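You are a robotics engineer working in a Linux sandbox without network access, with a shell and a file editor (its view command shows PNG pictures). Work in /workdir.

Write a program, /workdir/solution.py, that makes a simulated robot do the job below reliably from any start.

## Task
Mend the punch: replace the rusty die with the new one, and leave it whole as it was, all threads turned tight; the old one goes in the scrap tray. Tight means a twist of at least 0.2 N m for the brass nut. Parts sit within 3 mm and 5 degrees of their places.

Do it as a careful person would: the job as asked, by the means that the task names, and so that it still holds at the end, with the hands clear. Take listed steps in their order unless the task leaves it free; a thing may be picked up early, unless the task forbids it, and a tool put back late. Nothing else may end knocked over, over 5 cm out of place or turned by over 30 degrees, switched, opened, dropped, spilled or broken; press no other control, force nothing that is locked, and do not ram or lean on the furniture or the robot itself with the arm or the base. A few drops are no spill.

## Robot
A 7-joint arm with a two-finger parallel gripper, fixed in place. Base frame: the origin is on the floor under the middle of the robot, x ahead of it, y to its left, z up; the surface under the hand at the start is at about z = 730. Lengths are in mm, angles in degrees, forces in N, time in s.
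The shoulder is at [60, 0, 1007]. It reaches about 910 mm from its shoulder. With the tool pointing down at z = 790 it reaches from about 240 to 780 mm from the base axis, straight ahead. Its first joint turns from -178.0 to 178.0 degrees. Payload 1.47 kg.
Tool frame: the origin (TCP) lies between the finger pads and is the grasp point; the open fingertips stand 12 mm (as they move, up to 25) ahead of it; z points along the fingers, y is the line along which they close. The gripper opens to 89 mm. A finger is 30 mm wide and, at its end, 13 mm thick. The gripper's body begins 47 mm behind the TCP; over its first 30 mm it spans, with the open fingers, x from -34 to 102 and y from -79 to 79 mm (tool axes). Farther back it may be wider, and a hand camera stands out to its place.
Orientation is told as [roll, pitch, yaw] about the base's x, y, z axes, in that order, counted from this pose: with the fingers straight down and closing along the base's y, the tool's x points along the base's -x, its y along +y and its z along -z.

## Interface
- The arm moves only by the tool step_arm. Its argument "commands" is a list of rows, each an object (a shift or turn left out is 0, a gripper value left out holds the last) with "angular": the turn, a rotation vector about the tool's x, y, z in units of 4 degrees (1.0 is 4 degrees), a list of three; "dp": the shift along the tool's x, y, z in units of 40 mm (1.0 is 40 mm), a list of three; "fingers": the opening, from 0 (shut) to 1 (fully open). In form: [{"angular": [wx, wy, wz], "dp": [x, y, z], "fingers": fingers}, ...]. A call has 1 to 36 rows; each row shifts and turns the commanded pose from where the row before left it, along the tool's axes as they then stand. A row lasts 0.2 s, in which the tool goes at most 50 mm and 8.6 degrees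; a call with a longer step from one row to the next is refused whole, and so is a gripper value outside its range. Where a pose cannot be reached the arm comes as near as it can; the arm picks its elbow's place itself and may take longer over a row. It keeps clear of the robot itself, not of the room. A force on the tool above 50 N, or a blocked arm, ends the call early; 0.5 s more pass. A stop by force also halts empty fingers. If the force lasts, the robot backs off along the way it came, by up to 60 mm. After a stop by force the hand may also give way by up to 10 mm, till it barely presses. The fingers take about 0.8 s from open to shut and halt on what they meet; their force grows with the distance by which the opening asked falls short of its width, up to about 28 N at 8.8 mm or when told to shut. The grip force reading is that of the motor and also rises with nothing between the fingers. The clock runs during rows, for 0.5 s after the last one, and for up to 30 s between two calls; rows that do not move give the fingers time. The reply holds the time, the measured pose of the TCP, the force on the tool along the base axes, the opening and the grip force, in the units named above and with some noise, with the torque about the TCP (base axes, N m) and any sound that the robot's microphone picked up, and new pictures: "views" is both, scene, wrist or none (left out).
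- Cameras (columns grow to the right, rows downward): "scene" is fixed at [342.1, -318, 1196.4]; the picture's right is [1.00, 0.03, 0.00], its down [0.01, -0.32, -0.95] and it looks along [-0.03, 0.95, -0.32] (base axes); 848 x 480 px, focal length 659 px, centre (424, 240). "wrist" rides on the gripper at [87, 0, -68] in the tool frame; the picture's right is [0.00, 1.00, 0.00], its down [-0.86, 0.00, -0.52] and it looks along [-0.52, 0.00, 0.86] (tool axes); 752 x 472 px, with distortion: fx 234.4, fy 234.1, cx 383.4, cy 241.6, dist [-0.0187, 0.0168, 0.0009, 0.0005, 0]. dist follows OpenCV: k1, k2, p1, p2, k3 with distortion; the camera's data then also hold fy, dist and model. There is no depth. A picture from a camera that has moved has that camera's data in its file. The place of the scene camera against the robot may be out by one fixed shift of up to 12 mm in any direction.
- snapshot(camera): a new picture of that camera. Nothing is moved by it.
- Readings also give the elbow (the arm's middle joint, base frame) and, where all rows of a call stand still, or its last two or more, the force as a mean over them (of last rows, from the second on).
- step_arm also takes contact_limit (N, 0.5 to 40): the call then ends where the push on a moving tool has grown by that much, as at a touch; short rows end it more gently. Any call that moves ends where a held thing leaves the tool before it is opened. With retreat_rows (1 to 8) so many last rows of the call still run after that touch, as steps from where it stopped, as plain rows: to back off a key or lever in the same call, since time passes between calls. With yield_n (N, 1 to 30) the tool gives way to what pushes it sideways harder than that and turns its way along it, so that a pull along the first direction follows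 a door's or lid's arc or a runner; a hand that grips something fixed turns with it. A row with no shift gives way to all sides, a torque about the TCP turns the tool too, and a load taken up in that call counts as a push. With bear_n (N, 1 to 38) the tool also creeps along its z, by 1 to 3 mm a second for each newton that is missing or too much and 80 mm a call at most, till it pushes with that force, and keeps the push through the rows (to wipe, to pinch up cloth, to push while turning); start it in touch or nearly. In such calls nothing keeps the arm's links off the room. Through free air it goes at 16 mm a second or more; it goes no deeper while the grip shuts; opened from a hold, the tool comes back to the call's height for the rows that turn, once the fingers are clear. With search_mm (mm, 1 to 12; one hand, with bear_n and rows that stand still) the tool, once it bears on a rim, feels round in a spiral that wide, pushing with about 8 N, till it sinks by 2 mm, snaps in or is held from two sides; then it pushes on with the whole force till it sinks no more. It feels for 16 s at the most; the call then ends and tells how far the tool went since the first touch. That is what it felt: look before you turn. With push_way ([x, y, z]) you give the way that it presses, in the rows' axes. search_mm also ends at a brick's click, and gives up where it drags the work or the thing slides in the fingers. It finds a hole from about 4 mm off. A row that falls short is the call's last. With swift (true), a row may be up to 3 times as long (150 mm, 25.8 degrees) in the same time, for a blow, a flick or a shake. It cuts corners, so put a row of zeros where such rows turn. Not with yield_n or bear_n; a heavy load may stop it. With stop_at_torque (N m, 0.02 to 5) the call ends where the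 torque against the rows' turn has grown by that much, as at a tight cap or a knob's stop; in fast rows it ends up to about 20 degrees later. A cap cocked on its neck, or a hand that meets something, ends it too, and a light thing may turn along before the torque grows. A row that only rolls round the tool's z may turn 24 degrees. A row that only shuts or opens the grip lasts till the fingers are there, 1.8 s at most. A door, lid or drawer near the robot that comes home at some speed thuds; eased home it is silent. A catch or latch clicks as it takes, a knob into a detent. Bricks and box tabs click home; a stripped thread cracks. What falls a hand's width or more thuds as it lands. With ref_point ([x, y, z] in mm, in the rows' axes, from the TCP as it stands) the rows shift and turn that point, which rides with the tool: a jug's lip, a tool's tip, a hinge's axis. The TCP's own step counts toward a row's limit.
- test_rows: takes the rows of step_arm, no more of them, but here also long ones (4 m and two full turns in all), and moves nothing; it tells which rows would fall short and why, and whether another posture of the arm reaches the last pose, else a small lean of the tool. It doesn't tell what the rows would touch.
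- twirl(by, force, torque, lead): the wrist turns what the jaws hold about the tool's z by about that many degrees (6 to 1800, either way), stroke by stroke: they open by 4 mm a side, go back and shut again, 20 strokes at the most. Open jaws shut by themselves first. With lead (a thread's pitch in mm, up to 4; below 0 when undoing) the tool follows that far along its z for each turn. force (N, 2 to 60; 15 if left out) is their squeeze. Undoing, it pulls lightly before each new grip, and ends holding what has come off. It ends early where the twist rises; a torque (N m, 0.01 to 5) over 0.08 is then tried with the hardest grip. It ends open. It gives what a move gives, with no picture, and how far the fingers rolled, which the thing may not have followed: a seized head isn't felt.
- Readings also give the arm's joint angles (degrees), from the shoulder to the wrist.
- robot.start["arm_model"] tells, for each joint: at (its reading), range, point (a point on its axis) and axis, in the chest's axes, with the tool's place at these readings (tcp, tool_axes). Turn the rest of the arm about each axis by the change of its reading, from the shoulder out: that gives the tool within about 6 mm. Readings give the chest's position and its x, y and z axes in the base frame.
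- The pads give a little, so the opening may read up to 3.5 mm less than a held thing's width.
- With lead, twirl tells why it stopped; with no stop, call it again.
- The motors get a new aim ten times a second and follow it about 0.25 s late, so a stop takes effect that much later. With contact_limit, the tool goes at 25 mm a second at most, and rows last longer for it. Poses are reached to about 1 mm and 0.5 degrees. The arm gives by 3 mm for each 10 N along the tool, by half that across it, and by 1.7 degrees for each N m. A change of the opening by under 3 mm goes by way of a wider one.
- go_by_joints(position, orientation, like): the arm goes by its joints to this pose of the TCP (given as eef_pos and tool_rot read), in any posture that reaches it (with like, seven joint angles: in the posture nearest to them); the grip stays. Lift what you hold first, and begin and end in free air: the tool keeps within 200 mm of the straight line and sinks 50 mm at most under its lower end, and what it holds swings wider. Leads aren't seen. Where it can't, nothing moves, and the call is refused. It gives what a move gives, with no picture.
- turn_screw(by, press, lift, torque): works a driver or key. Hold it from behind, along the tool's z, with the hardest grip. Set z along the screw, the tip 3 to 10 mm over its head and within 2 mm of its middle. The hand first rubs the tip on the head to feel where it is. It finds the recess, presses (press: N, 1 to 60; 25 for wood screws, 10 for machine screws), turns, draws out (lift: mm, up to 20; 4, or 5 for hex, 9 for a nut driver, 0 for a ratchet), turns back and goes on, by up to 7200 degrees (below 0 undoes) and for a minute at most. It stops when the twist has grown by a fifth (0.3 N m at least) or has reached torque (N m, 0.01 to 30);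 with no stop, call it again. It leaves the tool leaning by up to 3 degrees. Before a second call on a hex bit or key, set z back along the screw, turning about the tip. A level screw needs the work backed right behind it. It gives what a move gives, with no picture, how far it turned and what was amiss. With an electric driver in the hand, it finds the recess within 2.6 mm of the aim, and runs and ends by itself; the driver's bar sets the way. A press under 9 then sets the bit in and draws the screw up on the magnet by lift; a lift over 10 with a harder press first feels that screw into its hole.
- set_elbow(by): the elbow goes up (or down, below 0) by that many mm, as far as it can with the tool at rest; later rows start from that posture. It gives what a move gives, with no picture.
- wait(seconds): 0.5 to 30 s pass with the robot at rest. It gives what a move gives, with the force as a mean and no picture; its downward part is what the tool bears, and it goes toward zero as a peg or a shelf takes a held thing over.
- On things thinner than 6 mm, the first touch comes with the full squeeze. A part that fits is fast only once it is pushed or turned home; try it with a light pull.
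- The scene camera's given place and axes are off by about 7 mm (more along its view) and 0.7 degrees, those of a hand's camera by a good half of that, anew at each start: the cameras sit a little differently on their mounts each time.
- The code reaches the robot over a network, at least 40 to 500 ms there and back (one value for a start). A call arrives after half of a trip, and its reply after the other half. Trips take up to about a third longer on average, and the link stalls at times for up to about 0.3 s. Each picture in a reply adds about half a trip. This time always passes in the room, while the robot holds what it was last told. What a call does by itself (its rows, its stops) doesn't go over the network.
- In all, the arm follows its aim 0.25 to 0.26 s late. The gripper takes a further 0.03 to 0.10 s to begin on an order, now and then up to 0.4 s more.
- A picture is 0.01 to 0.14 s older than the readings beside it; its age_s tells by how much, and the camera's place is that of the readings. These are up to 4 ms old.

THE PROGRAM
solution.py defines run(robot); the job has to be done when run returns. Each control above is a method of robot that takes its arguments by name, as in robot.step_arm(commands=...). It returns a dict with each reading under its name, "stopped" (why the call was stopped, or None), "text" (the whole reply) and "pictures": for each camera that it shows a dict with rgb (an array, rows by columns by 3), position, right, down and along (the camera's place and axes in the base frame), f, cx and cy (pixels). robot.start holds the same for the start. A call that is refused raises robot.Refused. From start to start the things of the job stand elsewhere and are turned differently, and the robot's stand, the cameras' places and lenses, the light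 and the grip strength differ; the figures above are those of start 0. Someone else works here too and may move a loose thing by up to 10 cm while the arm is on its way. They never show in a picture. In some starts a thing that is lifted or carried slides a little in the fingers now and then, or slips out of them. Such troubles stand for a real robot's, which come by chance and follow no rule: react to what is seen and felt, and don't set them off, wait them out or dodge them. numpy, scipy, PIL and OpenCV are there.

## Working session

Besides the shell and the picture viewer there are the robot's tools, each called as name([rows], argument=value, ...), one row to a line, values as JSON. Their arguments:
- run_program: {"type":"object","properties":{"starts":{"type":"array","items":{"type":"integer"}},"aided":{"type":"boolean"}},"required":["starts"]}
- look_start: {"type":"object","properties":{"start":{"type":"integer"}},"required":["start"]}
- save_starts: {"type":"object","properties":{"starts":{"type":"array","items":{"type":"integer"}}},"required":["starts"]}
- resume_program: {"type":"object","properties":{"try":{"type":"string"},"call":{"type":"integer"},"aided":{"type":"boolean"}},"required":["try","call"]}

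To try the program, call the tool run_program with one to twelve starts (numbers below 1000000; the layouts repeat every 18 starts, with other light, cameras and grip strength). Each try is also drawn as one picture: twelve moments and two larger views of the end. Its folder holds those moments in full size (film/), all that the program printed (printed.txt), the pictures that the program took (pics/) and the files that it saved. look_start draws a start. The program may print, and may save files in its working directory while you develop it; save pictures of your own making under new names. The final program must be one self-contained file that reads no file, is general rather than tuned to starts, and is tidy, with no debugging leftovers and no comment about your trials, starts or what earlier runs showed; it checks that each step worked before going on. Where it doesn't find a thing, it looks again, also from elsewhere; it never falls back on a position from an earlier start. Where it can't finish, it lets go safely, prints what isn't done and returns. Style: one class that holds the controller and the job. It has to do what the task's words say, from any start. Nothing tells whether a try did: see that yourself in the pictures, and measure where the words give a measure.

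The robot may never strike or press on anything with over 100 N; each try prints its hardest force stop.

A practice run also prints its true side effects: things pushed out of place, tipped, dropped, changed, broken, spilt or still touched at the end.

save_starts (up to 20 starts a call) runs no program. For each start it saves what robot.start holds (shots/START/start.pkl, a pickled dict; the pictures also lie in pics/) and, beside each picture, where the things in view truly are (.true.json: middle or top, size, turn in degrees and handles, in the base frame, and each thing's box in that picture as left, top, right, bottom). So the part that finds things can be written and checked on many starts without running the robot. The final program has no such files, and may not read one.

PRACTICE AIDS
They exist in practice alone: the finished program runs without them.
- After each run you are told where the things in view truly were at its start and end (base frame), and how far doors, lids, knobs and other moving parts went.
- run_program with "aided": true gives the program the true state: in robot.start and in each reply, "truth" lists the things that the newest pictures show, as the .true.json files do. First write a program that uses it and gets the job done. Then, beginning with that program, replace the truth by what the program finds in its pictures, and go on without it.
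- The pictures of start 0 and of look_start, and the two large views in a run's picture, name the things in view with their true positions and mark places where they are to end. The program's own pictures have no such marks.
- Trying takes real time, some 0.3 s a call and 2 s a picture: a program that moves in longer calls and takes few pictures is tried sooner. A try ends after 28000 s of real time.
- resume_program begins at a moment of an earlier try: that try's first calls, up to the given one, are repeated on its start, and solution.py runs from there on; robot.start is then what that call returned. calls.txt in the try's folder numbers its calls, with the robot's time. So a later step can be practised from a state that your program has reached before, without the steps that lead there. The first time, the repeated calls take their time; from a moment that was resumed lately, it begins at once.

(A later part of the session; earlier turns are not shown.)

```bash
cd /workdir && cmp solution.py final_051.py && cmp solution.py runs/053_start900011/solution.py && echo same; grep -n -i "truth\|open(\|pickle\|imwrite\|debug\|trial " solution.py; grep -c "^class " solution.py; grep -n "print(" solution.py; ls -d runs/05[123]_* | wc -l; grep -l "has its new die" runs/05[123]_*/printed.txt | wc -l; grep "Trying\|Stopped" runs/05[123]_*/printed.txt
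```

```text
same
657:            trial = middles + 6 * steps[:, :3], Rotation.from_rotvec(steps[:, 3:] / 4) * turns
1
1347:        print(f'Trying again: {mishap}.')
1718:                print(f'Stopped: {problem}. Not done: {left}.')
1720:        print('The punch has its new die, and the rusty one is in the scrap tray.')
36
36
runs/051_start323/printed.txt:Trying again: the new die needs a better grip.
runs/051_start333/printed.txt:Trying again: the nut slipped out of the fingers.
runs/051_start333/printed.txt:Trying again: the pad slipped out of the fingers.
runs/051_start333/printed.txt:Trying again: the pad slipped out of the fingers.
runs/052_start326/printed.txt:Trying again: the pad slipped out of the fingers.
runs/052_start326/printed.txt:Trying again: the head slipped out of the fingers.
runs/052_start337/printed.txt:Trying again: the pad slipped out of the fingers.
runs/052_start337/printed.txt:Trying again: the pad slipped out of the fingers.
runs/052_start339/printed.txt:Trying again: the pad slipped out of the fingers.
runs/052_start341/printed.txt:Trying again: the pad slipped out of the fingers.
runs/053_start90002/printed.txt:Trying again: the nut needs a better grip.
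```

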